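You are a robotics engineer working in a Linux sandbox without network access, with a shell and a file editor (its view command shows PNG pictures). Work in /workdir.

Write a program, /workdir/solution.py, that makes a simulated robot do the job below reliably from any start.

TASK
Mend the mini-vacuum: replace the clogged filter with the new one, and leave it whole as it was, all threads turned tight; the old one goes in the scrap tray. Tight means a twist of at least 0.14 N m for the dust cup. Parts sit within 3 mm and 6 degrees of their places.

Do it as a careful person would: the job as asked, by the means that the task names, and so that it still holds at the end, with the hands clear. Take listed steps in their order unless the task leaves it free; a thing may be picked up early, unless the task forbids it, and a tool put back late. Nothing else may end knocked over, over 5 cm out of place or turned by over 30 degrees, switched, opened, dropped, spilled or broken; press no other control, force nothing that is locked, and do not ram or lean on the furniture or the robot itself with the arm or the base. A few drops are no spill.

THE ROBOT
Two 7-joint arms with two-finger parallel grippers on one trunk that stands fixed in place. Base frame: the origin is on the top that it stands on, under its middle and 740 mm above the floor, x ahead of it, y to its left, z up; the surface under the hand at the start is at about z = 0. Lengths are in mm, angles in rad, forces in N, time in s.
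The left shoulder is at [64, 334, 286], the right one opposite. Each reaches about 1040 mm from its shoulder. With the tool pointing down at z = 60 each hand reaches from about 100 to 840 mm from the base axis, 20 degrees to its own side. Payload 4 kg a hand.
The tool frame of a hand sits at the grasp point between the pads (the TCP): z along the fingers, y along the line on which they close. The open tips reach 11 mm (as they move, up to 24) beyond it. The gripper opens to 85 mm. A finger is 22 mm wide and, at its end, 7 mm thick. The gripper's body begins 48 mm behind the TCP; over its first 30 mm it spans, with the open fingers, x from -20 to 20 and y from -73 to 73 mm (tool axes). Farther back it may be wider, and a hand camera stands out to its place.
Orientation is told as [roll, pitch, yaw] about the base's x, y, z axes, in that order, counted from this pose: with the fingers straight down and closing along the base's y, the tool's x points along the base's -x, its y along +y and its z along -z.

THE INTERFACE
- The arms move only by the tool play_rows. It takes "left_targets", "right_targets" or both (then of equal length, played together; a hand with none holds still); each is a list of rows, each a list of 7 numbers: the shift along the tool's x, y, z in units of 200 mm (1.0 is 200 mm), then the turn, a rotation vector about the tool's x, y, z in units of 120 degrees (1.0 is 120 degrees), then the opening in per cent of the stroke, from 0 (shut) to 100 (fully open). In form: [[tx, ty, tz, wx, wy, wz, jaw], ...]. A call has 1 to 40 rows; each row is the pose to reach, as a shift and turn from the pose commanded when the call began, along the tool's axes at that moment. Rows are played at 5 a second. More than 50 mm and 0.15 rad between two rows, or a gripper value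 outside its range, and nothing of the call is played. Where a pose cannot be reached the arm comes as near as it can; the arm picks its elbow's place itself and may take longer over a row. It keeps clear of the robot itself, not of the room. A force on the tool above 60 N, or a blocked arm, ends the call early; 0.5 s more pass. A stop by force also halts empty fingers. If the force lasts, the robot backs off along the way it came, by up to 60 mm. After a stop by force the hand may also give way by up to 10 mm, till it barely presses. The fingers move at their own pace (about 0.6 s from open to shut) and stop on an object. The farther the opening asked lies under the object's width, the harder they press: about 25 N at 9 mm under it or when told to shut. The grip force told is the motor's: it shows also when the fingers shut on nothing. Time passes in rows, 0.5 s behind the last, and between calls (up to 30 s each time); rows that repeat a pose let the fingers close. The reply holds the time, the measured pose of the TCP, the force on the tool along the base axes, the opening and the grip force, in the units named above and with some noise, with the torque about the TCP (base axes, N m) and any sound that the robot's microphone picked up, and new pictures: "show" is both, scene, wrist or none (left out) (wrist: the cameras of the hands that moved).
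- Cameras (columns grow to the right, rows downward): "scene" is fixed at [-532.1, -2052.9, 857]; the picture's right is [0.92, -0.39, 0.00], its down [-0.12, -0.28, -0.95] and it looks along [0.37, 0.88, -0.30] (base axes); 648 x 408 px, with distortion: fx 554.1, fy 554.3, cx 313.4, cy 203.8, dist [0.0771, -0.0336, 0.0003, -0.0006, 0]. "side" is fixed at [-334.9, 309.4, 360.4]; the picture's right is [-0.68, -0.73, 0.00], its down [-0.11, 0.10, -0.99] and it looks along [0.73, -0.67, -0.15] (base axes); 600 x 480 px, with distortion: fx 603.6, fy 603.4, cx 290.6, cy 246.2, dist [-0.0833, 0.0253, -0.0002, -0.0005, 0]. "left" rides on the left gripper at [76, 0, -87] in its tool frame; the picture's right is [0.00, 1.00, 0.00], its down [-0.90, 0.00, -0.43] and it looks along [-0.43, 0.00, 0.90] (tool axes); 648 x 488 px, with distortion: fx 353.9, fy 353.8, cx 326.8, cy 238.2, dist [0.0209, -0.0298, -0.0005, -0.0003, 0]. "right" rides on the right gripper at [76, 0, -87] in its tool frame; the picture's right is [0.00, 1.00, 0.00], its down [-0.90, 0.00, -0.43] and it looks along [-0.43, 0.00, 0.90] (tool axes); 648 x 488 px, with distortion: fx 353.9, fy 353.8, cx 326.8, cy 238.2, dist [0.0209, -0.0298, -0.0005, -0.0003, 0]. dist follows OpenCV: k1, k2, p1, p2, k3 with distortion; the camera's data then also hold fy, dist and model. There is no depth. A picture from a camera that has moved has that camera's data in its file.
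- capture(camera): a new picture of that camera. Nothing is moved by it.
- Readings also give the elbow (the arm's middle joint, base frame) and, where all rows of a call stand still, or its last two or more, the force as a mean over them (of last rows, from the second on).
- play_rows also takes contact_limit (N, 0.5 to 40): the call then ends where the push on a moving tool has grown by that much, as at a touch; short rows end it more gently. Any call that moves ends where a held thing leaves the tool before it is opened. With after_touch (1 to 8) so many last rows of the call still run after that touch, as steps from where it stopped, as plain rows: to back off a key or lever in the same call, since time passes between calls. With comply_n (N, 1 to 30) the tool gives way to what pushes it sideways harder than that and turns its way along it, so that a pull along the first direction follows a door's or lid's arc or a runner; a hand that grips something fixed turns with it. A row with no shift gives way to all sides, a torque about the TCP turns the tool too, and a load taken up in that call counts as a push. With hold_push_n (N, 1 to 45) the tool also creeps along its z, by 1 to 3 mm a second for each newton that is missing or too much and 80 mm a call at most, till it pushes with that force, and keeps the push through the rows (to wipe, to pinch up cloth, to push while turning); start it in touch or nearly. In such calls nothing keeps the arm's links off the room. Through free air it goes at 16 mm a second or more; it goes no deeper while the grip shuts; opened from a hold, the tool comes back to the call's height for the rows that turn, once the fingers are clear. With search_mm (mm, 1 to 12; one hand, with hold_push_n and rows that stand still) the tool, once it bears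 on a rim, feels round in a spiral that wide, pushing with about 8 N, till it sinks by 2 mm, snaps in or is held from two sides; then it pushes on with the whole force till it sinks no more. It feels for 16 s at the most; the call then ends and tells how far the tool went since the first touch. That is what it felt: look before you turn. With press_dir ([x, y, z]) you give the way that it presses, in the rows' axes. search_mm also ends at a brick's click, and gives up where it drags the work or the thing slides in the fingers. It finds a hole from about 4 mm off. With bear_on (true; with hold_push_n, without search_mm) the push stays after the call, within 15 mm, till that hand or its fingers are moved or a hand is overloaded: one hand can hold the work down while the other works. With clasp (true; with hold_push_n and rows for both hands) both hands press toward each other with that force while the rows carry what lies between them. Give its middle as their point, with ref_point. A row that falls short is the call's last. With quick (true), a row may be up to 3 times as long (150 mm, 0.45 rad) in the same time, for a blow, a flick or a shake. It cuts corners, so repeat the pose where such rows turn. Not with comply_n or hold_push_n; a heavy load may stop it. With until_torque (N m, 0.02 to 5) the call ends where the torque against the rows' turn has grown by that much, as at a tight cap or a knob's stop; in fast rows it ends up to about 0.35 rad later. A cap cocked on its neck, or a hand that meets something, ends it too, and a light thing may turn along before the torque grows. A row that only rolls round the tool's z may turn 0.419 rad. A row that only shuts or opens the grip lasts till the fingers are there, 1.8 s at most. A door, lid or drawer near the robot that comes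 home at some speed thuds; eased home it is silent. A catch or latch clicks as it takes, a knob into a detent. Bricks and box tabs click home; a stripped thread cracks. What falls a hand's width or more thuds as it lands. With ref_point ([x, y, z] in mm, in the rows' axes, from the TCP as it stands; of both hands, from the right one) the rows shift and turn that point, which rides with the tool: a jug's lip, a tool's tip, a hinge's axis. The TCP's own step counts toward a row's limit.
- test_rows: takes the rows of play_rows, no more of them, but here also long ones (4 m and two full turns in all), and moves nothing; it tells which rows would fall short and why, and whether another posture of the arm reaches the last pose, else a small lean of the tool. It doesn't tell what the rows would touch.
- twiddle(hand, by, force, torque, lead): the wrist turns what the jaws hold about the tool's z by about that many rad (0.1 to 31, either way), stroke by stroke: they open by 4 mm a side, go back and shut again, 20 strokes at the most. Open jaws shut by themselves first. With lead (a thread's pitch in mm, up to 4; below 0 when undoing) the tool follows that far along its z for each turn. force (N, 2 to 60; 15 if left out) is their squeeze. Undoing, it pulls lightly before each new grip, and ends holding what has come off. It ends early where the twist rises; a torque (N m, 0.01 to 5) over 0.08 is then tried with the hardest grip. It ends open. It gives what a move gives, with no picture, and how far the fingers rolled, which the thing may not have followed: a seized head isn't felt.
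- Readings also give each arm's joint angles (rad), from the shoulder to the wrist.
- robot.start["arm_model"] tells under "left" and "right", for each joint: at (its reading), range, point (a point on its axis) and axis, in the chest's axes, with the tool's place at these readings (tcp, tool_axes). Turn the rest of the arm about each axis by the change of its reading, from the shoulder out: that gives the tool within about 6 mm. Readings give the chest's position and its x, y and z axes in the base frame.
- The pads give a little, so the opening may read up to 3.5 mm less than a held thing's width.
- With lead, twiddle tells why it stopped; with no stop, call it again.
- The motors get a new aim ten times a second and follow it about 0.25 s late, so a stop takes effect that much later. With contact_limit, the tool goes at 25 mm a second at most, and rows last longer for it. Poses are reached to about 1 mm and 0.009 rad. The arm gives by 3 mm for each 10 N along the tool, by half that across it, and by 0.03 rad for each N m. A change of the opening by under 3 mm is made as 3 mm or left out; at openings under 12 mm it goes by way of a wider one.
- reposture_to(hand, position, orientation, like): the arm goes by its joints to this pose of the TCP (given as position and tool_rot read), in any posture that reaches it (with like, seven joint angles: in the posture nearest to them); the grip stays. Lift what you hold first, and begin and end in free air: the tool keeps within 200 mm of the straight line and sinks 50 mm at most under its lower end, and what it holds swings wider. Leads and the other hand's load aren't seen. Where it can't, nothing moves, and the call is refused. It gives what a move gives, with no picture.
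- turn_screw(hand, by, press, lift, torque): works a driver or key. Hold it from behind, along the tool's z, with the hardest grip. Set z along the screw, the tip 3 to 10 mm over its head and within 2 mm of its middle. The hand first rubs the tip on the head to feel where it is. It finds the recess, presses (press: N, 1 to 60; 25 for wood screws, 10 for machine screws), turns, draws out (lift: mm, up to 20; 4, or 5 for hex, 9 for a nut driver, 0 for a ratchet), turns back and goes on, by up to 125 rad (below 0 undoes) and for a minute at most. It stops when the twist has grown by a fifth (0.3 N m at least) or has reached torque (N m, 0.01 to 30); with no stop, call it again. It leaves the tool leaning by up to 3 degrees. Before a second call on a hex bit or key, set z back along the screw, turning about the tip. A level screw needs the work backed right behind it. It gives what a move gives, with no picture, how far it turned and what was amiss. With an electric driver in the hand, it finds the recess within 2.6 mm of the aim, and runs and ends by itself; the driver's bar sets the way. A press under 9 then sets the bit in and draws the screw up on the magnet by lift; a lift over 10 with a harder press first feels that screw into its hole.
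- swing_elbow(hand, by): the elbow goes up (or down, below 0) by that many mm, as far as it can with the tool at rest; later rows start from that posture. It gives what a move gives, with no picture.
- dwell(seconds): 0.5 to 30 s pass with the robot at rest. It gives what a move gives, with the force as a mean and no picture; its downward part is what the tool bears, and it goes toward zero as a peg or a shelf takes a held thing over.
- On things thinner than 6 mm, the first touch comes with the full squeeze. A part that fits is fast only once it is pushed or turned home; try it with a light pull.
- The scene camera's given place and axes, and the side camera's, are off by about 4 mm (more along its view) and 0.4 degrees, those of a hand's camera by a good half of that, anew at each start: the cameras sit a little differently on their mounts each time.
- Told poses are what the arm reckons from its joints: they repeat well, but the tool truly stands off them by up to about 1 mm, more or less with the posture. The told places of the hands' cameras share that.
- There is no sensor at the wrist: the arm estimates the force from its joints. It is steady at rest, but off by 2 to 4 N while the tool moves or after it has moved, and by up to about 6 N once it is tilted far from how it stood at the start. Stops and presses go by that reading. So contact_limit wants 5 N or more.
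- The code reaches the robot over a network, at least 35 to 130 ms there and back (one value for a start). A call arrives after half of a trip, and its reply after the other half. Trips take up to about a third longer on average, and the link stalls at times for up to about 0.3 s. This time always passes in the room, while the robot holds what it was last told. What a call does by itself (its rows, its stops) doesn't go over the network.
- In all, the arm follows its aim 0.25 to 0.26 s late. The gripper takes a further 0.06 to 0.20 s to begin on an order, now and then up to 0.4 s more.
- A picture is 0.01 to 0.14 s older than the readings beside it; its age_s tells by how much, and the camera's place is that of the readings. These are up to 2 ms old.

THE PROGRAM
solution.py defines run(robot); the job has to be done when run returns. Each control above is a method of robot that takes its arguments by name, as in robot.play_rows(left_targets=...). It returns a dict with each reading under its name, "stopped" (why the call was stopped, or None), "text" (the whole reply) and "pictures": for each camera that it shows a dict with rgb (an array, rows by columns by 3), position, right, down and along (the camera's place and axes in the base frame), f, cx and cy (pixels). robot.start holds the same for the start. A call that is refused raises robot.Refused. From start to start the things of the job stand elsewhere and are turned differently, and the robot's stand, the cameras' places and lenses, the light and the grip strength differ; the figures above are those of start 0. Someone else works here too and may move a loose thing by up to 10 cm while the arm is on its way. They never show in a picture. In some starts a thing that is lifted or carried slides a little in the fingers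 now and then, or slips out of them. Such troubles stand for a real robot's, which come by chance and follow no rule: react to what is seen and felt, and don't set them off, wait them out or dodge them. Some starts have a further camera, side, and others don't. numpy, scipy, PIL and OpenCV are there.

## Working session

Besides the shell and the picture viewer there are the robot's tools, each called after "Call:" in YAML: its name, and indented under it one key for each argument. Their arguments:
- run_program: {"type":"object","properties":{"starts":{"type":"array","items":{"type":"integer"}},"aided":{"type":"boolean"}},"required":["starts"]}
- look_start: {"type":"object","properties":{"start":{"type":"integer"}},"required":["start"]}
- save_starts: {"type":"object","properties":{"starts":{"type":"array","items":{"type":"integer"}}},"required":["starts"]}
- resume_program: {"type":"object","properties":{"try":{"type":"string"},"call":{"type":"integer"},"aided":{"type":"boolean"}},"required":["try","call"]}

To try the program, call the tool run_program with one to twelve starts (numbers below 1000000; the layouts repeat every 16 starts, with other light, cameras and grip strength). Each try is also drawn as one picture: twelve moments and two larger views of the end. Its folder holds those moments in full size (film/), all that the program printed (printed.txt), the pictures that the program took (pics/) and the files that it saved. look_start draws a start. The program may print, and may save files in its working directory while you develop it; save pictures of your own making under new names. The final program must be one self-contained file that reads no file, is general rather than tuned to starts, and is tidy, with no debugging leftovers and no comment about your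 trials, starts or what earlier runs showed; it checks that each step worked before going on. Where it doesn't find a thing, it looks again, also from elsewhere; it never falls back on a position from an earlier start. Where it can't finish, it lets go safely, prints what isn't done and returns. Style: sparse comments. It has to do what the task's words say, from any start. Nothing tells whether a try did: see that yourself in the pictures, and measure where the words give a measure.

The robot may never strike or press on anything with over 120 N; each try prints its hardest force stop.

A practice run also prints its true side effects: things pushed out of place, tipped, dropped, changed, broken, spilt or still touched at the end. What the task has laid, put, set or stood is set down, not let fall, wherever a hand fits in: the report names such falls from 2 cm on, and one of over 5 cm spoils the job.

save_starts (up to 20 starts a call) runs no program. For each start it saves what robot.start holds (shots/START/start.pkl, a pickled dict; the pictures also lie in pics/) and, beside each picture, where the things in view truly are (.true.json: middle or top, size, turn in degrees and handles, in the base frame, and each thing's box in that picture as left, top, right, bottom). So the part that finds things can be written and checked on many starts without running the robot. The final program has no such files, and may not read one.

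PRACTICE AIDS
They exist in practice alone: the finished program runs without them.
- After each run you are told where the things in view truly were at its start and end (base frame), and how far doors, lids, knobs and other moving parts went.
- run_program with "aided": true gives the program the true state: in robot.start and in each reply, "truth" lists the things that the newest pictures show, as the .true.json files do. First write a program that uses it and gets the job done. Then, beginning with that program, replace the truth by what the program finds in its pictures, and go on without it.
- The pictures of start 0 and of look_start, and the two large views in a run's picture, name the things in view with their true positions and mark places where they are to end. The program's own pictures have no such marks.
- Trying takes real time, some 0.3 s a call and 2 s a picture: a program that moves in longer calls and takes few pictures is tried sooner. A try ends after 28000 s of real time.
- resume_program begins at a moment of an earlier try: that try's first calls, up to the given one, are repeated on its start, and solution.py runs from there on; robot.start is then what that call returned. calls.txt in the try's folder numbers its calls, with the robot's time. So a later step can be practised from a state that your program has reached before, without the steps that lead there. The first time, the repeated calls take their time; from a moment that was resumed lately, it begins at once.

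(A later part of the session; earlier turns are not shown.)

```bash
cd /workdir && cat src/job.py
```

```text
WORK_AREA = np.array([290.0, -250.0])
HOLD_HEIGHT, HOLD_TILT, HOLD_SHORT = 102.0, -78 * DEG, 7.0
THREAD = 2 * np.pi * TURNS
TORQUE = 0.25
LIGHT_GRIP = 32.3
# The way of the sleeve's mouth over the filter's cap: offset toward its low side, height and lean.
HOOK = [(5, 12, 0.45), (5, 1.5, 0.45), (-1.5, 1.2, 0.45), (-2, -1.8, 0.22), (-2, -5, 0), (0, -10, 0)]


class Job(Planner):
    def __init__(self, robot):
        super().__init__(robot)
        self.gate = self.gape = self.mishaps = 0
        self.waiting = self.left_gate = None

    # ---- moving

    def travel(self, hand, goal, then=None):
        """Go to a pose by a clear way, if the arm can, and can go on from there to a further pose."""
        load = self.held.load(*self.in_hand) if self.held and hand is self.right else None
        for _, poses in zip(range(5), routes(hand, goal, self.solids(hand), load)):
            if hand.can_follow(poses if then is None else np.vstack([poses, hand.line(goal, then)])):
                if hand is self.right:
                    self.gate = 0
                stop = hand.play(poses)
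                self.check_held()
                if stop:
                    raise Trouble(f"the {hand.side} arm was stopped on its way: {stop}")
                hand.reckon()
                return True
        return False

    def go_above(self, poses, cost, sighting=False):
        """Go above the best of these poses that can be reached; for sighting, so that the camera sees past the load."""
        cost = cost.copy()
        for _ in range(8):
            if not np.isfinite(cost).any():
                break
            best = poses[np.argmin(cost)]
            aside = np.interp(best[4], [-0.87, 0, 0.87], [65, 32, -22]) + 1.3 * (self.held.radius - 17) if sighting else 0
            gate = shifted(best, GATE * UP + aside * level(best[3]))
            if self.travel(self.right, gate, then=best):
                self.gate = gate[2]
                return best
            cost += 2 * np.exp(-np.linalg.norm((poses - best) / [30, 30, 30, 0.4, 0.2], axis=1))
            cost[(poses == best).all(1)] = np.inf
        raise Trouble("there is no clear way for the right hand")

    def rise(self):
        if self.right.aim[2] < self.gate - 1:
            self.right.move(raised(self.right.aim, self.gate - self.right.aim[2]), step=12)
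            self.right.reckon()
        self.check_held()

    def check_held(self):
        if self.held and not self.right.holds():
            self.lose_held()

    def lose_held(self):
        part, self.held = self.held, None
        part.place, part.foot = None, self.right.pose[:3]
        raise Trouble(f"the {part.name} slipped out of the fingers")

    # ---- looking

    def overview(self, centre):
        """Views of a place from high up and from four sides."""
        hand, views = self.right, []
        reach = centre - hand.shoulder[:2]
        yaws = np.arctan2(reach[1], reach[0]) + np.array([40, 130, 220, 310]) * DEG
        poses = hand.unwound(np.c_[np.r_[centre, 380] - 80 * level(yaws), yaws, np.zeros(4)])
        hand.jaw = hand.jaw if self.held else 85
        for pose in poses[::-1 if hand.posture(hand.aim)[4] > 0 else 1]:
            if self.travel(hand, pose):
                views.append(self.eyes.shot())
        return self.eyes.develop(views) if len(views) > 1 else []

    def rounds(self, centre):
        """Overviews of a place, then of the places round it."""
        for shift in ((0, 0), (0, -130), (0, 130), (130, 0), (-100, 0)):
            views = self.overview(centre + shift)
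            if views:
                yield centre + shift, views

    def survey(self):
        cup, eyes = self.cup, self.eyes
        for centre, views in self.rounds(WORK_AREA):
            cup.foot = search(views, cup.look, grid(centre, 250, 5, cup.seat), UP)[0]
            if cup.foot is not None and eyes.calibrate(views, cup) > 0.42:
                break
        else:
            raise Trouble("the vacuum is not to be seen")
        self.stand = cup.foot[:2]
        if np.linalg.norm(self.stand - centre) > 120:
            centre, views = self.stand, self.overview(self.stand) or views
        self.settle(cup, cup.foot, UP)
        close = []
        for roll in (1.6, -0.5, -2.6):
            self.go_above(*self.wound(roll))
            close.append(eyes.look())
        eyes.calibrate(views + close, cup)
        self.stand, eyes.table_views = cup.foot[:2], views
        for part in (cup, self.shroud, self.sleeve, self.old):
            self.settle(part, np.r_[self.stand, part.seat], UP)
        self.tray = eyes.find_tray(views, centre)
        if self.tray is None:
            self.seek_tray()
        if not self.find(self.new, views, centre):
            self.seek(self.new)

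    def seek_tray(self):
        for centre, views in self.rounds(self.stand):
            self.tray = self.eyes.find_tray(views, centre)
            if self.tray is not None:
                return
        raise Trouble("the scrap tray is not to be seen")

    def find(self, part, views, centre):
        """Search views for a part, however it has come to rest."""
        screens, found = self.things([part]), []
        for feet, ups in self.resting(part, centre):
            found.append(search(views, part.look, feet, ups, part.length / 2, screens))
            if part.foot is None and found[0][2] > 0.62:
                break
        else:
            found.append(search(views, part.look, *self.perching(part), part.length / 2, screens, free=True))
        foot, axis, score = max(found, key=lambda placement: placement[2])
        if 0.25 < score < 0.62:
            askew = fit(views, part.look, foot, axis, 6 * np.eye(3), 0.25 * across(axis), foot + part.length / 2 * axis, screens)
            if askew[2] > score + 0.1:
                foot, axis, score = askew
        if score > 0.42:
            self.settle(part, foot, axis)
        return score > 0.42

    def seek(self, part):
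        last = self.stand if part.foot is None else part.foot[:2]
        for centre, views in self.rounds(self.stand + np.clip((last - self.stand) / 2, -60, 60)):
            tray = self.eyes.find_tray(views, centre)
            self.tray = self.tray if tray is None else tray
            if self.find(part, views, centre):
                return
        raise Stranded(f"the {part.name} is not to be seen")

    def locate(self, part, views, height=0.0):
        """Make sure that a part is about where it is believed to be, to within this height, and note just where."""
        shifts = np.diag([6, 6, height]) if height else 6 * LEVEL
        turns = [0.12 * UP] if abs(part.axis[2]) < 0.9 else []
        foot, axis, score = fit(views, part.look, part.foot, part.axis, shifts, turns, part.middle, self.things([part]))
        if score < 0.4:
            part.place = None
            raise Trouble(f"the {part.name} is not where it was")
        self.settle(part, foot, axis)

    def watch_held(self):
        """See how the part sits in the fingers."""
        part, view = self.held, self.eyes.look()
        look = sleeve_look(self.right.opening) if part is self.sleeve else part.look
        self.in_hand, score = self.eyes.in_hand(view, look, self.in_hand)
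        if score < 0.3 and self.right.jaw:
            self.lose_held()
        part.foot, part.axis = view.tcp + view.tool @ self.in_hand[0], view.tool @ self.in_hand[1]
        return view

    def sight_seat(self, view):
        """The middle of the part that the held one goes over, and that of its seat."""
        below = {self.sleeve: self.new, self.shroud: self.sleeve, self.cup: self.shroud}.get(self.held)
        if self.held in (self.new, self.shroud):
            foot, _, score = fit([view], MOTOR_LOOK, np.r_[self.stand, 0], UP, np.diag([4, 4, 3]),
                                 screens=self.things(motor=False))
            self.stand = foot[:2] if score > 0.4 else self.stand
        if below is None:
            return self.stand, self.stand
        self.locate(below, [view], 3)
        if below.place != STAND:
            raise Trouble(f"the {below.name} is not in its seat")
        return below.foot[:2], self.stand if self.held is self.shroud else below.foot[:2]

    # ---- the left hand

    def ready_left(self):
        """Bend the left wrist over, so that it can grip from the side with its camera on top."""
        left = self.left
        if not self.travel(left, left.unwound([440, 230, 450, 165 * DEG, -30 * DEG])):
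            raise Trouble("the left arm cannot get out of the way")
        self.waiting = left.unwound([530, 190, 440, 160 * DEG, HOLD_TILT])
        turn = Rotation.from_matrix(axes(self.waiting) @ DOWNWARD).as_euler("xyz")
        left.call("reposture_to", position=self.waiting[:3].tolist(), orientation=turn.tolist(),
                  like=[0.25, 0.1, 0.0, 2.2, 0.2, -0.8, 0.0])

    def hold_motor(self):
        if self.left_gate is not None:
            return
        left = self.left
        poses = left.unwound(spread(np.r_[self.stand, HOLD_HEIGHT], np.arange(40, 125, 5) * DEG, [HOLD_TILT]))
        ahead = axes(poses)[:, :, 2]
        poses[:, :3] -= HOLD_SHORT * ahead
        gates = poses - np.c_[40 * ahead - 45 * UP, np.zeros((len(poses), 2))]
        solids = self.solids(left, [part for part in self.parts if part.place == STAND], other_arm=False, motor=False)
        room = np.min([clearance(left, poses + share * (gates - poses), 85, solids) for share in (0, 0.5, 1)], 0)
        cost = left.strain(poses) + np.exp(-room / 8) + (poses[:, 3] - 70 * DEG) ** 2
        for best in np.argsort(cost)[:4]:
            if room[best] > -2 and self.travel(left, gates[best], then=poses[best]):
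                break
        else:
            raise Trouble("the left hand cannot get at the motor unit")
        self.left_gate = gates[best]
        if left.move(poses[best], step=5, rest=1, contact_limit=10):
            raise Trouble("the left hand met something beside the motor unit")
        left.trim(poses[best])
        if abs(left.grip(0) - 55) > 4:
            raise Trouble("the left hand has not got hold of the motor unit")

    def release_motor(self):
        if self.left_gate is not None:
            gate, self.left_gate = self.left_gate, None
            self.left.grip(85)
            self.left.move(gate, step=15)
            self.travel(self.left, self.waiting)

    # ---- the right hand

    def approach(self, part, plan):
        """Bring the open fingers round a part, looking twice on the way, as it may be moved meanwhile."""
        right = self.right
        right.jaw = self.gape = part.gape
        for _ in range(4):
            pose = self.go_above(*plan())
            for height in (42, 0):
                middle, axis = part.middle, part.axis
                self.locate(part, [self.eyes.look()])
                if np.linalg.norm(part.middle - middle) > 5 or part.axis @ axis < 0.997:
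                    break
                pose = shifted(pose, part.middle - middle)
                if right.move(raised(pose, height), step=5, contact_limit=9):
                    raise Trouble(f"the fingers met something beside the {part.name}")
            else:
                return
            self.rise()
        raise Trouble(f"the {part.name} does not stay put")

    def grasp(self, part, plan):
        right = self.right
        self.approach(part, plan)
        right.grip(0)
        if not (16 if part is self.sleeve else 2 * part.radius - 5) < right.opening < 2 * part.radius + 5:
            part.place = None
            raise Trouble(f"the fingers missed the {part.name}")
        foot, axis = (part.foot - right.pose[:3]) @ right.rotation, part.axis @ right.rotation
        self.held, self.in_hand = part, (foot * [1, 0, 1], unit(axis * [1, 0, 1]))
        part.place, part.spin = HAND, part.spin - right.pose[3]

    def comes_free(self):
        stop = self.right.move(raised(self.right.aim, 15), step=5, contact_limit=12)
        self.check_held()
        return not stop

    def lift(self):
        if not self.comes_free():
            name = self.held.name
            self.let_go()
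            raise Trouble(f"the {name} is stuck")
        self.rise()
        self.watch_held()

    def let_go(self):
        part, right = self.held, self.right
        part.spin += right.pose[3]
        foot, axis = right.pose[:3] + right.rotation @ self.in_hand[0], right.rotation @ self.in_hand[1]
        right.grip(part.gape)
        self.held = None
        self.settle(part, foot, axis)
        self.rise()

    def lower(self, pose):
        """Set the held part down on the table or in the tray."""
        right = self.right
        if not right.move(raised(pose, 12), step=5, contact_limit=10):
            right.move(raised(pose, -2 if right.jaw else -8), step=2, contact_limit=6)
        self.check_held()
        return right.pose[2] - pose[2] < 9

    def upright_at(self, centre, height, lean=0.0):
        """The pose that has the foot of the held part there, at the hand's present yaw."""
        return carrying(np.r_[centre, height][None], self.right.aim[3:4], self.in_hand, lean)[0]

    def insert(self, entry, seat):
        """Lower the held part over what stands on the motor unit and into its seat, feeling for it at the end."""
        part, right = self.held, self.right
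        home = self.upright_at(seat, part.seat)
        if tip_height(home, right.opening) < NECK - 1:
            return False
        way = [(seat, NECK)] if part is self.new else [(entry, 184), (entry, 152), (seat, NECK + 5)]
        clear, *way = (self.upright_at(centre, height) for centre, height in way)
        right.move(raised(home, GATE), rest=1)
        if right.move(clear, step=5, rest=1, contact_limit=10):
            return False
        right.trim(clear)
        right.move(*way, raised(home, -6), step=3, contact_limit=6)
        for _ in range(2):
            self.check_held()
            if right.pose[2] - home[2] > 2.5:
                right.play(np.array([right.aim] * 2), hold_push_n=8, search_mm=4, press_dir=(-UP @ right.rotation).tolist())
        self.check_held()
        return right.pose[2] - home[2] < 3.5

    def round_out(self, centre, cap):
        """The grip squashes the empty sleeve. Let out on the filter's cap, it takes the cap in and then stays round."""
        right, rest = self.right, self.upright_at(centre, cap)
        right.move(raised(rest, 8), step=8, rest=1)
        right.trim(raised(rest, 8))
        right.move(raised(rest, -3.5), step=1.5, contact_limit=5)
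        self.check_held()
        self.ease_grip()
        right.move(raised(right.aim, -2), step=1)
        if right.grip(0) < LIGHT_GRIP:
            self.check_held()
            self.ease_grip()
        self.watch_held()

    def ease_grip(self):
        for jaw in LIGHT_GRIP - np.array([7, 3.5, 0]):
            self.right.play(np.array([self.right.aim] * 2), jaw)

    def slip_over(self, centre):
        """Hook the sleeve over the filter's cap at a slant, which centres it, then straighten it and slide it down."""
        right, sleeve, cap = self.right, self.sleeve, self.new.seat + self.new.height
        self.round_out(centre, cap)
        if sleeve.foot[2] + sleeve.radius * np.hypot(*sleeve.axis[:2]) > cap - 2:
            ahead = level(right.aim[3])[:2]
            hooks = np.array([[self.upright_at(centre + side * out * ahead, cap + up, side * lean) for out, up, lean in HOOK]
                              for side in (1, -1)])
            clear, *way = hooks[np.argmin(self.rate_on_stand(sleeve, hooks[:, 0]))]
            right.move(raised(right.aim, 9), clear, step=6, turn=0.08, rest=1)
            right.trim(clear)
            right.move(*way, step=2.5, turn=0.05, contact_limit=8)
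            right.grip(0)
            self.watch_held()
        home = self.upright_at(centre, sleeve.seat)
        home = raised(home, max(NECK + 1 - tip_height(home, right.opening), -1))
        right.move(self.upright_at(centre, sleeve.foot[2]), step=2, turn=0.05)
        right.move(home, step=4, contact_limit=8)
        self.check_held()
        return right.pose[2] - home[2] < 15

    def fit_on(self):
        part = self.held
        poses, cost = self.placings(part, STAND, self.in_hand)
        if part is self.cup:
            # Begun at this heading, the thread's fixed length ends with the nozzle pointing as it did.
            cost = cost + 20 * abs(wrap(part.spin + poses[:, 3] - THREAD))
        self.go_above(poses, cost, sighting=True)
        entry, seat = self.sight_seat(self.watch_held())
        if not (self.slip_over(seat) if part is self.sleeve else self.insert(entry, seat)):
            raise Trouble(f"the {part.name} does not go home")
        self.let_go()
        part.foot, part.axis = np.r_[seat, part.seat], UP
        self.locate(part, [self.eyes.look()], 0 if part is self.cup else 9)

    def put(self, place):
        part = self.held
        planned = self.go_above(*self.placings(part, place, self.in_hand))
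        foot, axis = planned[:3] + axes(planned) @ self.in_hand[0], axes(planned) @ self.in_hand[1]
        lean, spot = slant(self.in_hand) - planned[4], (foot + part.length / 2 * axis) * [1, 1, 0]
        view = self.watch_held()
        if place == TRAY:
            self.tray = self.eyes.check_tray(view, self.tray, part.solids())
            if self.tray is None:
                raise Trouble("the scrap tray is not where it was")
        pose = carrying(foot[None], planned[3:4], self.in_hand, lean)[0]
        if not ((place == TRAY or self.eyes.still_bare(view, spot, part.radius + 2, part.solids())) and self.lower(pose)):
            self.taken_spots.append(cylinder(spot, 20, 60))
            raise Trouble(f"something is in the way of the {part.name}")
        self.let_go()
        part.foot, part.axis = foot, axis if abs(axis[2]) < 0.9 else np.sign(axis[2]) * UP
        self.locate(part, [self.eyes.look()])

    def set_aside(self):
        self.rise()
        self.put(TABLE if abs(slant(self.in_hand)) < 55 * DEG else FLAT)

    def advance(self, part, place):
        """Take a part to a place; one that has fallen over is first stood up, or laid so that it can be."""
        if part.axis[2] < 0.6 and place != TRAY:
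            place = TABLE
        if np.isinf(self.choose_grasp(part, place)[1]).all():
            place = TABLE if part.axis[2] > 0.6 else FLAT
        self.grasp(part, lambda: self.choose_grasp(part, place))
        self.lift()
        self.fit_on() if place == STAND else self.put(place)

    def recover(self, trouble):
        """After a mishap, get the right hand clear; gives up after many."""
        self.mishaps += 1
        if isinstance(trouble, Stranded) or self.mishaps > 10:
            raise trouble
        print(f"Trying again: {trouble}.")
        if not self.held and self.gate:
            self.right.grip(self.gape)
        try:
            self.rise()
        except Trouble as further:
            self.recover(further)

    def arrange(self, *goals):
        """Bring parts to their places in this order, going back to any that turns out not to be there."""
        for _ in range(len(goals) + 20):
            try:
                if self.tray is None:
                    self.seek_tray()
                if self.held:
                    self.set_aside()
                self.release_motor()
                left = [(part, place) for part, place in goals if part.place != place]
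                if not left:
                    return
                part, place = left[0]
                if part.place is None:
                    self.seek(part)
                else:
                    self.advance(part, place)
            except Trouble as trouble:
                self.recover(trouble)
        raise Stranded("the parts do not stay where they are put")

    # ---- the thread

    def wound(self, roll):
        """Poses on the cup in which the last joint stands near this angle."""
        poses, cost = self.grasps(self.cup)
        return poses, np.where(np.isinf(cost), np.inf, abs(self.right.posture(poses)[4] - roll))

    def take_cup(self, roll):
        """Hold the motor unit and grip the cup on it."""
        self.hold_motor()
        self.grasp(self.cup, lambda: self.wound(roll))
        self.in_hand = self.in_hand[0], -UP

    def twist(self, angle, pitch, **options):
        """Turn the held cup about its axis, stroke by stroke; returns the angle turned."""
        cup, right, way, turned = self.cup, self.right, np.sign(angle), 0.0

        def helix(by, pitch):
            angles = np.linspace(0, by, int(abs(by) / 0.14) + 2)[1:]
            feet = cup.foot + angles[:, None] * pitch / (2 * np.pi) * UP
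            return carrying(feet, right.aim[3] + angles, self.in_hand)

        while abs(angle - turned) > DEG:
            begin, room = right.aim[3], 2.7 - way * right.posture(right.aim)[4]
            if room < min(1, abs(angle - turned)):
                right.grip(68)
                right.play(helix(-way * min(5.4 - room, abs(angle - turned) + 1), 0))
                right.grip(0)
                cup.spin += begin - right.aim[3]
                continue
            stop = right.play(helix(way * min(room, abs(angle - turned)), pitch), **options)
            turned += right.aim[3] - begin
            cup.foot = cup.foot + (right.aim[3] - begin) * pitch / (2 * np.pi) * UP
            if stop:
                break
        return turned

    def unscrew(self):
        """Ends with the cup free in the right hand, or fallen from it."""
        cup, angle = self.cup, THREAD + 50 * DEG
        while True:
            try:
                self.take_cup(-2.6)
                angle = max(angle - self.twist(angle, PITCH), np.pi)
                cup.seat = CUP_SEAT + PITCH * TURNS
                if not self.comes_free():
                    self.let_go()
                    self.settle(cup, np.r_[self.stand, cup.seat], UP)
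                    raise Trouble("the dust cup is still on its thread")
                self.rise()
                self.watch_held()
                return
            except Trouble as trouble:
                self.recover(trouble)
                self.release_motor()
                if cup.place is None:
                    self.seek(cup)
                if cup.place != STAND:
                    return

    def screw_on(self):
        """Returns whether the thread ran its length and came tight."""
        cup, right = self.cup, self.right
        self.take_cup(2.6)
        cup.foot = cup.foot - UP
        turned = -self.twist(45 * DEG - THREAD, PITCH, until_torque=0.3)
        reply = right.call("twiddle", by=14, force=25, lead=PITCH, torque=TORQUE)
        turned += reply["fingers rolled"]
        self.let_go()
        cup.seat, cup.spin = CUP_SEAT, 0.0
        self.settle(cup, np.r_[self.stand, cup.seat], UP)
        return "rose to the torque" in (reply["stopped"] or "") and turned > THREAD - 90 * DEG

    def close_up(self):
        cup = self.cup
        while True:
            self.arrange(*[(part, STAND) for part in (self.new, self.sleeve, self.shroud, cup)])
            try:
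                tight = self.screw_on()
                self.release_motor()
                views = self.overview(self.stand)
                self.locate(cup, views, 6)
                if tight and cup.place == STAND:
                    return views
                self.settle(cup, np.r_[self.stand, cup.seat], UP)
                self.recover(Trouble("the dust cup has not come down tight"))
                self.unscrew()
            except Trouble as trouble:
                self.recover(trouble)

    # ---- the job

    def mend(self):
        cup, shroud, sleeve, old, new = self.parts
        self.ready_left()
        self.survey()
        self.unscrew()
        self.arrange((cup, TABLE), (shroud, TABLE), (sleeve, TABLE), (old, TRAY))
        views = self.close_up()
        try:
            self.locate(old, views)
        except Trouble as trouble:
            self.recover(trouble)
        self.arrange((old, TRAY))
        self.retire()

    def retire(self):
        """Leave both hands empty, open and clear."""
        for step in (lambda: self.held and self.set_aside(), lambda: self.held and self.put_down_anyhow(), self.clear_right,
                     self.release_motor):
            try:
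                step()
            except (Trouble, self.right.robot.Refused):
                pass

    def put_down_anyhow(self):
        self.right.move(raised(self.right.aim, 20 - self.right.aim[2]), step=4, contact_limit=6)
        self.let_go()

    def clear_right(self):
        if self.gate:
            self.right.grip(self.gape)
        self.gate = 330
        self.rise()


def run(robot):
    job = Job(robot)
    try:
        job.mend()
        print("Done: the new filter is in, the dust cup is tight and the old filter is in the scrap tray.")
    except (Trouble, robot.Refused) as trouble:
        job.retire()
        print(f"Not finished, because {trouble}.")
        for part in job.parts:
            print(f"The {part.name} is at: {part.place or 'unknown'}.")
```

```bash
cd /workdir && cat src/parts.py src/eyes.py src/plan.py
```

```text
STAND, TABLE, FLAT, TRAY, HAND, PERCHED = "stand", "table", "flat", "tray", "hand", "perched"
CUP_SEAT, NECK, TRAY_FLOOR = 118.0, 129.0, 4.0
PITCH, TURNS = 4.0, 1.5
SLEEVE_WIDTH = 35.1

CUP_LOOK = Lathe((0, 131, 0, None, 0), (8, 131, 0, "dark", 0), (16.2, 100, 0, "dark", 0.5), (16.2, 87.5, 0.3, "dark", 0),
                 (28.2, 77.3, 1.5, None, 0.3), (28.2, 17, 0.5, None, 0.3), (28.2, 0, 0.5, None, 0),
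                 (25, 0, 0.3, None, 0), (0, 0, 0, None, 0))
SHROUD_LOOK = Lathe((0, 60, 0, "orange", 0), (19.6, 60, 1, None, 0), (21.5, 58, 1, "orange", 1), (21.5, 50, 1, None, 0.7),
                    (21.5, 8, 0.5, None, 0), (21.5, 0, 1, None, 0), (19.5, 0, 0.3, None, 0), (0, 0, 0, None, 0))
MOTOR_LOOK = Lathe((11, 110, 0, None, 0), (11, 117.6, 1, "dark", 0), (22, 118, 0.3, "dark", 0), (22, 129, 1, None, 0),
                   (24.3, 129, 1, "dark", 0), (24.4, 118, 1, None, 0), (28, 118, 1, "white", 0.5), (28, 80, 0, None, 0))


def sleeve_look(width=SLEEVE_WIDTH):
    return Lathe((0, 44, 0, None, 0), (13.6, 44, 1, "blue", 0), (17.55, 44, 1, "blue", 1), (17.55, 0, 1, "blue", 0),
                 (13.6, 0, 1, None, 0), (0, 0, 0, None, 0), squash=min(width / SLEEVE_WIDTH, 1))


def filter_look(cap, pleats, contrast):
    return Lathe((0, 60, 0, cap, 0), (11.7, 60, 1, None, 0), (13.1, 58.6, 0.7, None, 0), (13, 55, 0.7, pleats, contrast),
                 (13, 12, 0.4, None, 0), (13, 8, 0.7, None, 0), (10.7, 8, 0, None, 0.5), (10.7, 0, 0.7, cap, 0),
                 (0, 0, 0, None, 0))


@dataclass(eq=False)
class Part:
    """A round part: its look and measures, and where it was last seen; without a place it has to be sought."""
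    name: str
    look: Lathe
    radius: float
    height: float
    seat: float
    grip: float
    nozzle: float = 0.0
    foot: np.ndarray = None
    axis: np.ndarray = None
    place: str = None
    spin: float = 0.0

    @property
    def length(self):
        return self.height + self.nozzle

    @property
    def gape(self):
        return 2 * self.radius + 18

    @property
    def middle(self):
        return self.foot + self.length / 2 * self.axis

    def solids(self):
        shapes = [cylinder(self.foot, self.radius, self.height, self.axis)]
        return shapes + ([cylinder(self.foot, 16, self.length, self.axis)] if self.nozzle else [])

    def load(self, foot, axis):
        """Balls along the part."""
        heights = np.linspace(self.radius * 0.7, self.length - self.radius * 0.7, 5)
        return np.c_[foot + heights[:, None] * axis, np.where(heights < self.height, self.radius * 1.15, 20)]


def bench(stand):
    """The stand, and keep-out volumes round its work strip: other stations, leaflets and the wall."""
    x, y = stand
    foot = np.array([x, y, 0.0])
    return [cylinder(foot, 46, 14), cylinder(foot, 38, 52), block(stand, (132, 26, 14)),
            block((x + 40, y + 350), (320, 396, 58)), block((x + 80, y + 209), (178, 80, 88)),
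            block((x, y - 435), (400, 400, 58)), block((x + 105, y - 460), (193, 430, 268), ramp=True),
            block((x + 290, y + 170), (193, 1040, 268), ramp=True), block((x + 550, y), (200, 3000, 2000))]


def trunk():
    mast = unit(np.array([-0.25, 0.0, 1.0]))
    return [cylinder(np.zeros(3), 56, 130), cylinder(90 * UP, 45, 900, mast)]


def tray_solid(tray, hollow=False):
    return block(tray[:2], (122, 102, 31), tray[2], hollow=hollow)


def grid(centre, reach, step, z=0.0):
    x, y = np.meshgrid(*[np.arange(-reach, reach + 1, step)] * 2)
    return np.c_[centre[0] + x.ravel(), centre[1] + y.ravel(), np.full(x.size, z)]


def headed(points, degrees):
    """Each point with each of these level directions."""
    return np.repeat(points, len(degrees), 0), np.tile(level(degrees * DEG), (len(points), 1))


def disc(feet, radius):
    """Points on the table round each foot."""
    ring = level(np.arange(0, 360, 24) * DEG) * radius
    return feet[:, None] * [1, 1, 0] + np.vstack([ring, ring * 0.55])


class Eyes:
    """What the camera of a hand finds."""

    def __init__(self, robot, hand):
        self.robot, self.hand = robot, hand
        picture = robot.start["pictures"][hand.side]
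        self.mount = (picture["position"] - hand.pose[:3]) @ hand.rotation, hand.rotation.T @ camera_axes(picture)
        self.white, self.error = None, np.zeros(6)
        self.table_views = []

    def shot(self):
        hand = self.hand
        view = View(self.robot.capture(camera=hand.side)["pictures"][hand.side], self.mount, hand.pose[:3], hand.opening)
        view.correct(self.error)
        return view

    def develop(self, views):
        if self.white is None:
            self.white = table_colour([view.picture for view in views])
        for view in views:
            view.develop(self.white)
        return views

    def look(self):
        return self.develop([self.shot()])[0]

    def calibrate(self, views, part):
        """Find how the camera sits on its mount, from views of one upright part from all sides; returns its score."""
        mark = part.foot + 77 * UP
        for reach in (5, 2):
            pixels = [view.project(fit([view], part.look, part.foot, UP, reach * LEVEL)[0] + 77 * UP) for view in views]

            def misses(guess):
                point, off = np.r_[guess[6:], mark[2]], []
                for view, pixel in zip(views, pixels):
                    view.correct(guess[:6])
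                    off += list((view.project(point) - pixel) * np.linalg.norm(view.eye - point) / view.picture["f"])
                return np.r_[np.array(off) / 0.4, guess[:3] / 2.2, guess[3:6] / (0.17 * DEG)]

            best = least_squares(misses, np.r_[self.error, part.foot[:2]], loss="soft_l1",
                                 x_scale=[1, 1, 1, 0.003, 0.003, 0.003, 1, 1]).x
            self.error, part.foot = best[:6], np.r_[best[6:], part.foot[2]]
            for view in views:
                view.correct(self.error)
        return likeness(views, part.look, part.foot[None], UP[None])[0]

    def find_tray(self, views, centre):
        foot, way, score = search(views, TrayLook(), *headed(grid(centre, 300, 12), np.arange(0, 180, 12)))
        return np.r_[foot[:2], np.arctan2(way[1], way[0])] if score > 0.5 else None

    def check_tray(self, view, tray, screens):
        """The tray's place as this view shows it, or None if it is not about where it was."""
        foot, way, score = fit([view], TrayLook(), np.r_[tray[:2], 0], level(tray[2]), 6 * LEVEL, [0.06 * UP], None, screens)
        return np.r_[foot[:2], np.arctan2(way[1], way[0])] if score > 0.45 else None

    def bare(self, feet, radius):
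        """Whether bare table was seen all round each foot."""
        points = disc(feet, radius)
        seen = [sample(view.colour("table") * view.clear, view.project(points)) for view in self.table_views]
        return (np.sort(seen, 0)[-min(2, len(seen))] > 0.3).mean(1) > 0.9

    def still_bare(self, view, foot, radius, screens):
        points = disc(foot[None], radius)
        pixels = view.project(points)
        seen = in_sight(view, points, pixels, screens)
        return (seen * (sample(view.colour("table"), pixels) < 0.02)).sum() < 0.3 * seen.sum() + 2

    def in_hand(self, view, look, held):
        """Foot and axis of a held part in the tool frame, and the score; it may have slid since last seen."""
        x, y, z = view.tool.T
        guess = view.tcp + view.tool @ held[0], view.tool @ held[1]
        foot, up, score = fit([view], look, *guess, np.array([1.5 * x, y, 1.5 * z]), [1.2 * DEG * y], view.tcp)
        slid = fit([view], look, *guess, np.array([6 * x, y, 10 * z]), [10 * DEG * y], view.tcp)
        if slid[2] > score + 0.06:
            foot, up, score = slid
        return ((foot - view.tcp) @ view.tool, up @ view.tool), score


YAWS = np.arange(0, 360, 6) * DEG
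TILTS = np.array([0, 10, -10, 20, -20, 30, -30, 40, -40, 50, -50]) * DEG
PICK_UP_TILT = -50 * DEG


def spread(points, yaws, tilts):
    """All poses with these TCP points, yaws and tilts."""
    points = np.atleast_2d(points)
    index, yaw, tilt = (each.ravel() for each in np.meshgrid(np.arange(len(points)), yaws, tilts, indexing="ij"))
    return np.c_[points[index], yaw, tilt]


def slant(in_hand):
    """The tilt of the hand at which a part, held that way, is upright."""
    return np.arctan2(-in_hand[1][0], -in_hand[1][2])


def carrying(feet, yaws, in_hand, lean=0.0):
    """Poses that bring the foot of a held part to these points, with its axis leaning this far toward the yaws."""
    poses = np.c_[feet, yaws, np.full(len(feet), wrap(slant(in_hand) - lean))]
    poses[:, :3] -= axes(poses) @ in_hand[0]
    return poses


def tip_height(poses, opening):
    return poses[..., 2] - fingertip(opening) * np.cos(poses[..., 4]) - 11 * abs(np.sin(poses[..., 4]))


class Planner:
    """What is known of the workplace, and the choice of poses in it."""

    def __init__(self, robot):
        self.left, self.right = Hand(robot, "left"), Hand(robot, "right")
        self.eyes = Eyes(robot, self.right)
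        self.cup = Part("dust cup", CUP_LOOK, 28, 86, CUP_SEAT, 85, nozzle=45)
        self.shroud = Part("mesh shroud", SHROUD_LOOK, 21.5, 60, 118, 42)
        self.sleeve = Part("foam sleeve", sleeve_look(), 17.5, 44, 118, 38)
        self.old = Part("clogged filter", filter_look("tan", "brown", 1), 13, 60, 110, 50)
        self.new = Part("new filter", filter_look("white", "pale", 0.7), 13, 60, 110, 50)
        self.parts = [self.cup, self.shroud, self.sleeve, self.old, self.new]
        self.stand = self.tray = self.held = self.in_hand = None
        self.taken_spots = []

    def settle(self, part, foot, axis):
        """Note where a part is and what it rests on."""
        if part is self.sleeve and axis[2] < -0.5:
            foot, axis = foot + part.height * axis, -axis
        part.foot, part.axis = foot, axis
        if axis[2] > 0.99 and np.linalg.norm(foot[:2] - self.stand) < 6 and abs(foot[2] - part.seat) < 3.5:
            part.place, part.foot, part.axis = STAND, np.r_[foot[:2], part.seat], UP
        elif part.middle[2] > part.length / 2 + 12:
            part.place = PERCHED
        elif self.tray is not None and tray_solid(self.tray)(part.middle * [1, 1, 0]) < -10:
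            part.place = TRAY
        else:
            part.place = TABLE

    def things(self, without=(), motor=True):
        """The solids of the vacuum, the tray and the parts."""
        foot = np.r_[self.stand, 0]
        found = [cylinder(foot, 24, NECK), cylinder(foot, 28, 118)] if motor else []
        if self.tray is not None:
            found.append(tray_solid(self.tray, hollow=True))
        return found + [solid for part in self.parts if part.place and part not in without for solid in part.solids()]

    def solids(self, hand, without=(), other_arm=True, motor=True):
        """All that a hand has to keep clear of."""
        other = self.left if hand is self.right else self.right
        found = trunk() + [cylinder(hand.shoulder * [1, 1, 0], 57, 330)]
        if other_arm:
            found.append(balls(*other.body(other.pose, other.opening)))
        if self.stand is None:
            return found + [block((400, -200), (500, 900, 268))]
        return found + bench(self.stand) + self.taken_spots + self.things([self.held, *without], motor)

    def rate(self, poses, opening, solids, least=5.0):
        """Cost of working at each pose, coming down from above; infinite where it won't do."""
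        hand = self.right
        cost = np.maximum(hand.strain(poses), hand.strain(raised(poses, GATE)))
        cost[abs(poses[:, 4]) > 62 * DEG] = np.inf
        fine = np.flatnonzero(np.isfinite(cost))
        for batch in np.array_split(fine, len(fine) // 500 + 1):
            room = np.min([clearance(hand, raised(poses[batch], up), opening, solids, floor=-2 - least)
                           for up in (0, 40, GATE)], 0)
            cost[batch] += np.where(room < least, np.inf, 3 * np.exp(-np.maximum(room - least, 0) / 9))
        return cost + 2 * poses[:, 4] ** 2 + 0.8 * (abs(poses[:, 4]) > 0.1)

    def rate_on_stand(self, part, poses):
        """Cost of poses on the vacuum's axis, where the fingers work close to the neck."""
        stack = [other for other in self.parts if other.place == STAND] + [part]
        cost = self.rate(poses, part.gape, self.solids(self.right, stack, motor=False), least=0)
        return np.where(tip_height(poses, 2 * part.radius) > NECK + 1, cost, np.inf)

    def grasps(self, part):
        """Poses to grip a part at, with their cost."""
        rise = part.axis[2]
        heading = np.arctan2(part.axis[1], part.axis[0])
        yaws = YAWS if abs(rise) > 0.99 else [heading, heading + np.pi]
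        along = part.grip if rise > 0.6 else part.height - part.grip if rise < -0.6 else 0.65 * part.height
        poses = spread(part.foot + along * part.axis, yaws, [0] if part is self.cup and part.place == STAND else TILTS)
        back = -axes(poses)[:, :, 2]
        aside = np.c_[unit(back - (back @ part.axis)[:, None] * part.axis), np.zeros((len(poses), 2))]
        if rise > 0.6:
            shallow = (poses + 7 * aside)[poses[:, 4] > 0.5]
            extra, poses = np.r_[np.zeros(len(poses)), np.full(len(shallow), 1.5)], np.vstack([poses, shallow])
        else:
            extra, poses = 0, poses + max(27 - part.radius, 8) * aside
        poses = self.right.unwound(poses)
        if np.linalg.norm(part.middle[:2] - self.stand) < 25:
            cost = self.rate_on_stand(part, poses)
        else:
            cost = self.rate(poses, part.gape, self.solids(self.right, [part]), least=5 if rise > 0.99 else 2)
        return poses, np.where(clearance(self.right, poses, part.gape, part.solids()) > 0, cost + extra, np.inf)

    def free_spots(self, part, reach):
        """Spots of bare table with this much room, and how much each would crowd what is needed later."""
        spots = grid(self.stand + (10, -30), 182, 14)
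        apart = np.min([solid(spots + 8 * UP) for solid in self.solids(self.right, [part])], 0)
        apart = np.minimum(apart, tray_solid(self.tray)(spots)) - reach
        keep = (apart > 14) & self.eyes.bare(spots, reach + 2)
        spots, crowding = spots[keep], 2 * np.exp(-apart[keep] / 20)
        needed = [(other.foot, 9 if other is self.new else 3) for other in self.parts if other.place and other is not part]
        for place, weight in needed + [(self.tray, 5)]:
            crowding += weight * np.exp(-np.linalg.norm(spots[:, :2] - place[:2], axis=1) / 55)
        return spots, crowding

    def placings(self, part, place, in_hand):
        """Poses that set a part, held that way, down in a place, with their cost."""
        hand, yaws, least = self.right, YAWS, 5
        lean = 90 * DEG * np.round(slant(in_hand) / (90 * DEG)) if place == TRAY and abs(slant(in_hand)) > 1 else 0.0
        if place == STAND:
            spots, extra = np.r_[self.stand, part.seat][None], [0]
        elif place == TRAY:
            offsets = np.array([(x, y) for x in (0, -14, 14, -27, 27) for y in (0, -16, 16) if not lean or abs(x) + abs(y) < 15])
            spots = np.r_[self.tray[:2], TRAY_FLOOR] + offsets @ level(self.tray[2] + np.array([0, np.pi / 2]))
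            extra = np.linalg.norm(offsets, axis=1) / 30
        else:
            spots, extra = self.free_spots(part, part.radius if place == TABLE else part.length / 2)
            yaws, least = YAWS[::4], 10 if place == TABLE else 2
            lean = 0.0 if place == TABLE else np.copysign(90 * DEG, slant(in_hand))
        spots, yaws, extra = np.repeat(spots, len(yaws), 0), np.tile(yaws, len(spots)), np.repeat(extra, len(yaws))
        ups = np.sin(lean) * level(yaws) + np.cos(lean) * UP
        feet = spots + (part.radius * abs(np.sin(lean)) + part.length / 2 * abs(np.cos(lean))) * UP - part.length / 2 * ups
        poses = hand.unwound(carrying(feet, yaws, in_hand, lean))
        if place == STAND:
            return poses, self.rate_on_stand(part, poses)
        solids = self.solids(hand, [part])
        if place == FLAT:
            again = np.c_[feet + 0.65 * part.height * ups + 14 * UP, np.arctan2(ups[:, 1], ups[:, 0]), 0 * yaws + PICK_UP_TILT]
            extra = extra + self.rate(hand.unwound(again), part.gape, solids)
        return poses, self.rate(poses, part.gape, solids, least) + extra

    def choose_grasp(self, part, place):
        """Grasps with their cost, which includes that of setting the part down in its next place."""
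        poses, cost = self.grasps(part)
        tools = axes(poses)
        feet, ups = np.einsum("nij,ni->nj", tools, part.foot - poses[:, :3]), part.axis @ tools
        kinds = np.unique(np.c_[feet[:, ::2] / 4, ups[:, ::2] * 12].round() + 0.0, axis=0, return_inverse=True)[1].ravel()
        total, tried = np.full(len(poses), np.inf), set()
        for i in np.argsort(cost):
            if np.isinf(cost[i]) or np.isfinite(total).any() and cost[i] > cost[total.argmin()] + 1.5:
                break
            if kinds[i] not in tried:
                tried.add(kinds[i])
                same = kinds == kinds[i]
                total[same] = cost[same] + self.placings(part, place, (feet[i], ups[i]))[1].min(initial=np.inf)
        return poses, total

    def resting(self, part, centre):
        """Placements on the table or in the tray in which a part may be: upright, upside down, lying."""
        solids = self.solids(self.right, [part], other_arm=False)
        for step, axis in ((4, UP), (4, -UP), (7, None)):
            spots = grid(centre, 280, step)
            spots = spots[np.min([solid(spots + part.radius * UP) for solid in solids], 0) > 0.3 * part.radius]
            if self.tray is not None:
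                spots[tray_solid(self.tray)(spots) < 0, 2] = TRAY_FLOOR
            if axis is None:
                spots, ways = headed(spots + part.radius * UP, np.arange(0, 360, 15))
                yield spots - part.length / 2 * ways, ways
            else:
                yield spots + part.length * (axis[2] < 0) * UP, axis

    def perching(self, part):
        """Placements on top of the motor unit, straight or askew."""
        dice = np.random.default_rng(2)
        ups = unit(UP + dice.normal(size=(20000, 3)) * dice.uniform(0, 0.5, (20000, 1)))
        feet = np.c_[self.stand + dice.normal(size=(20000, 2)) * 6, part.seat + dice.uniform(0, 60, 20000)]
        return feet, ups
```

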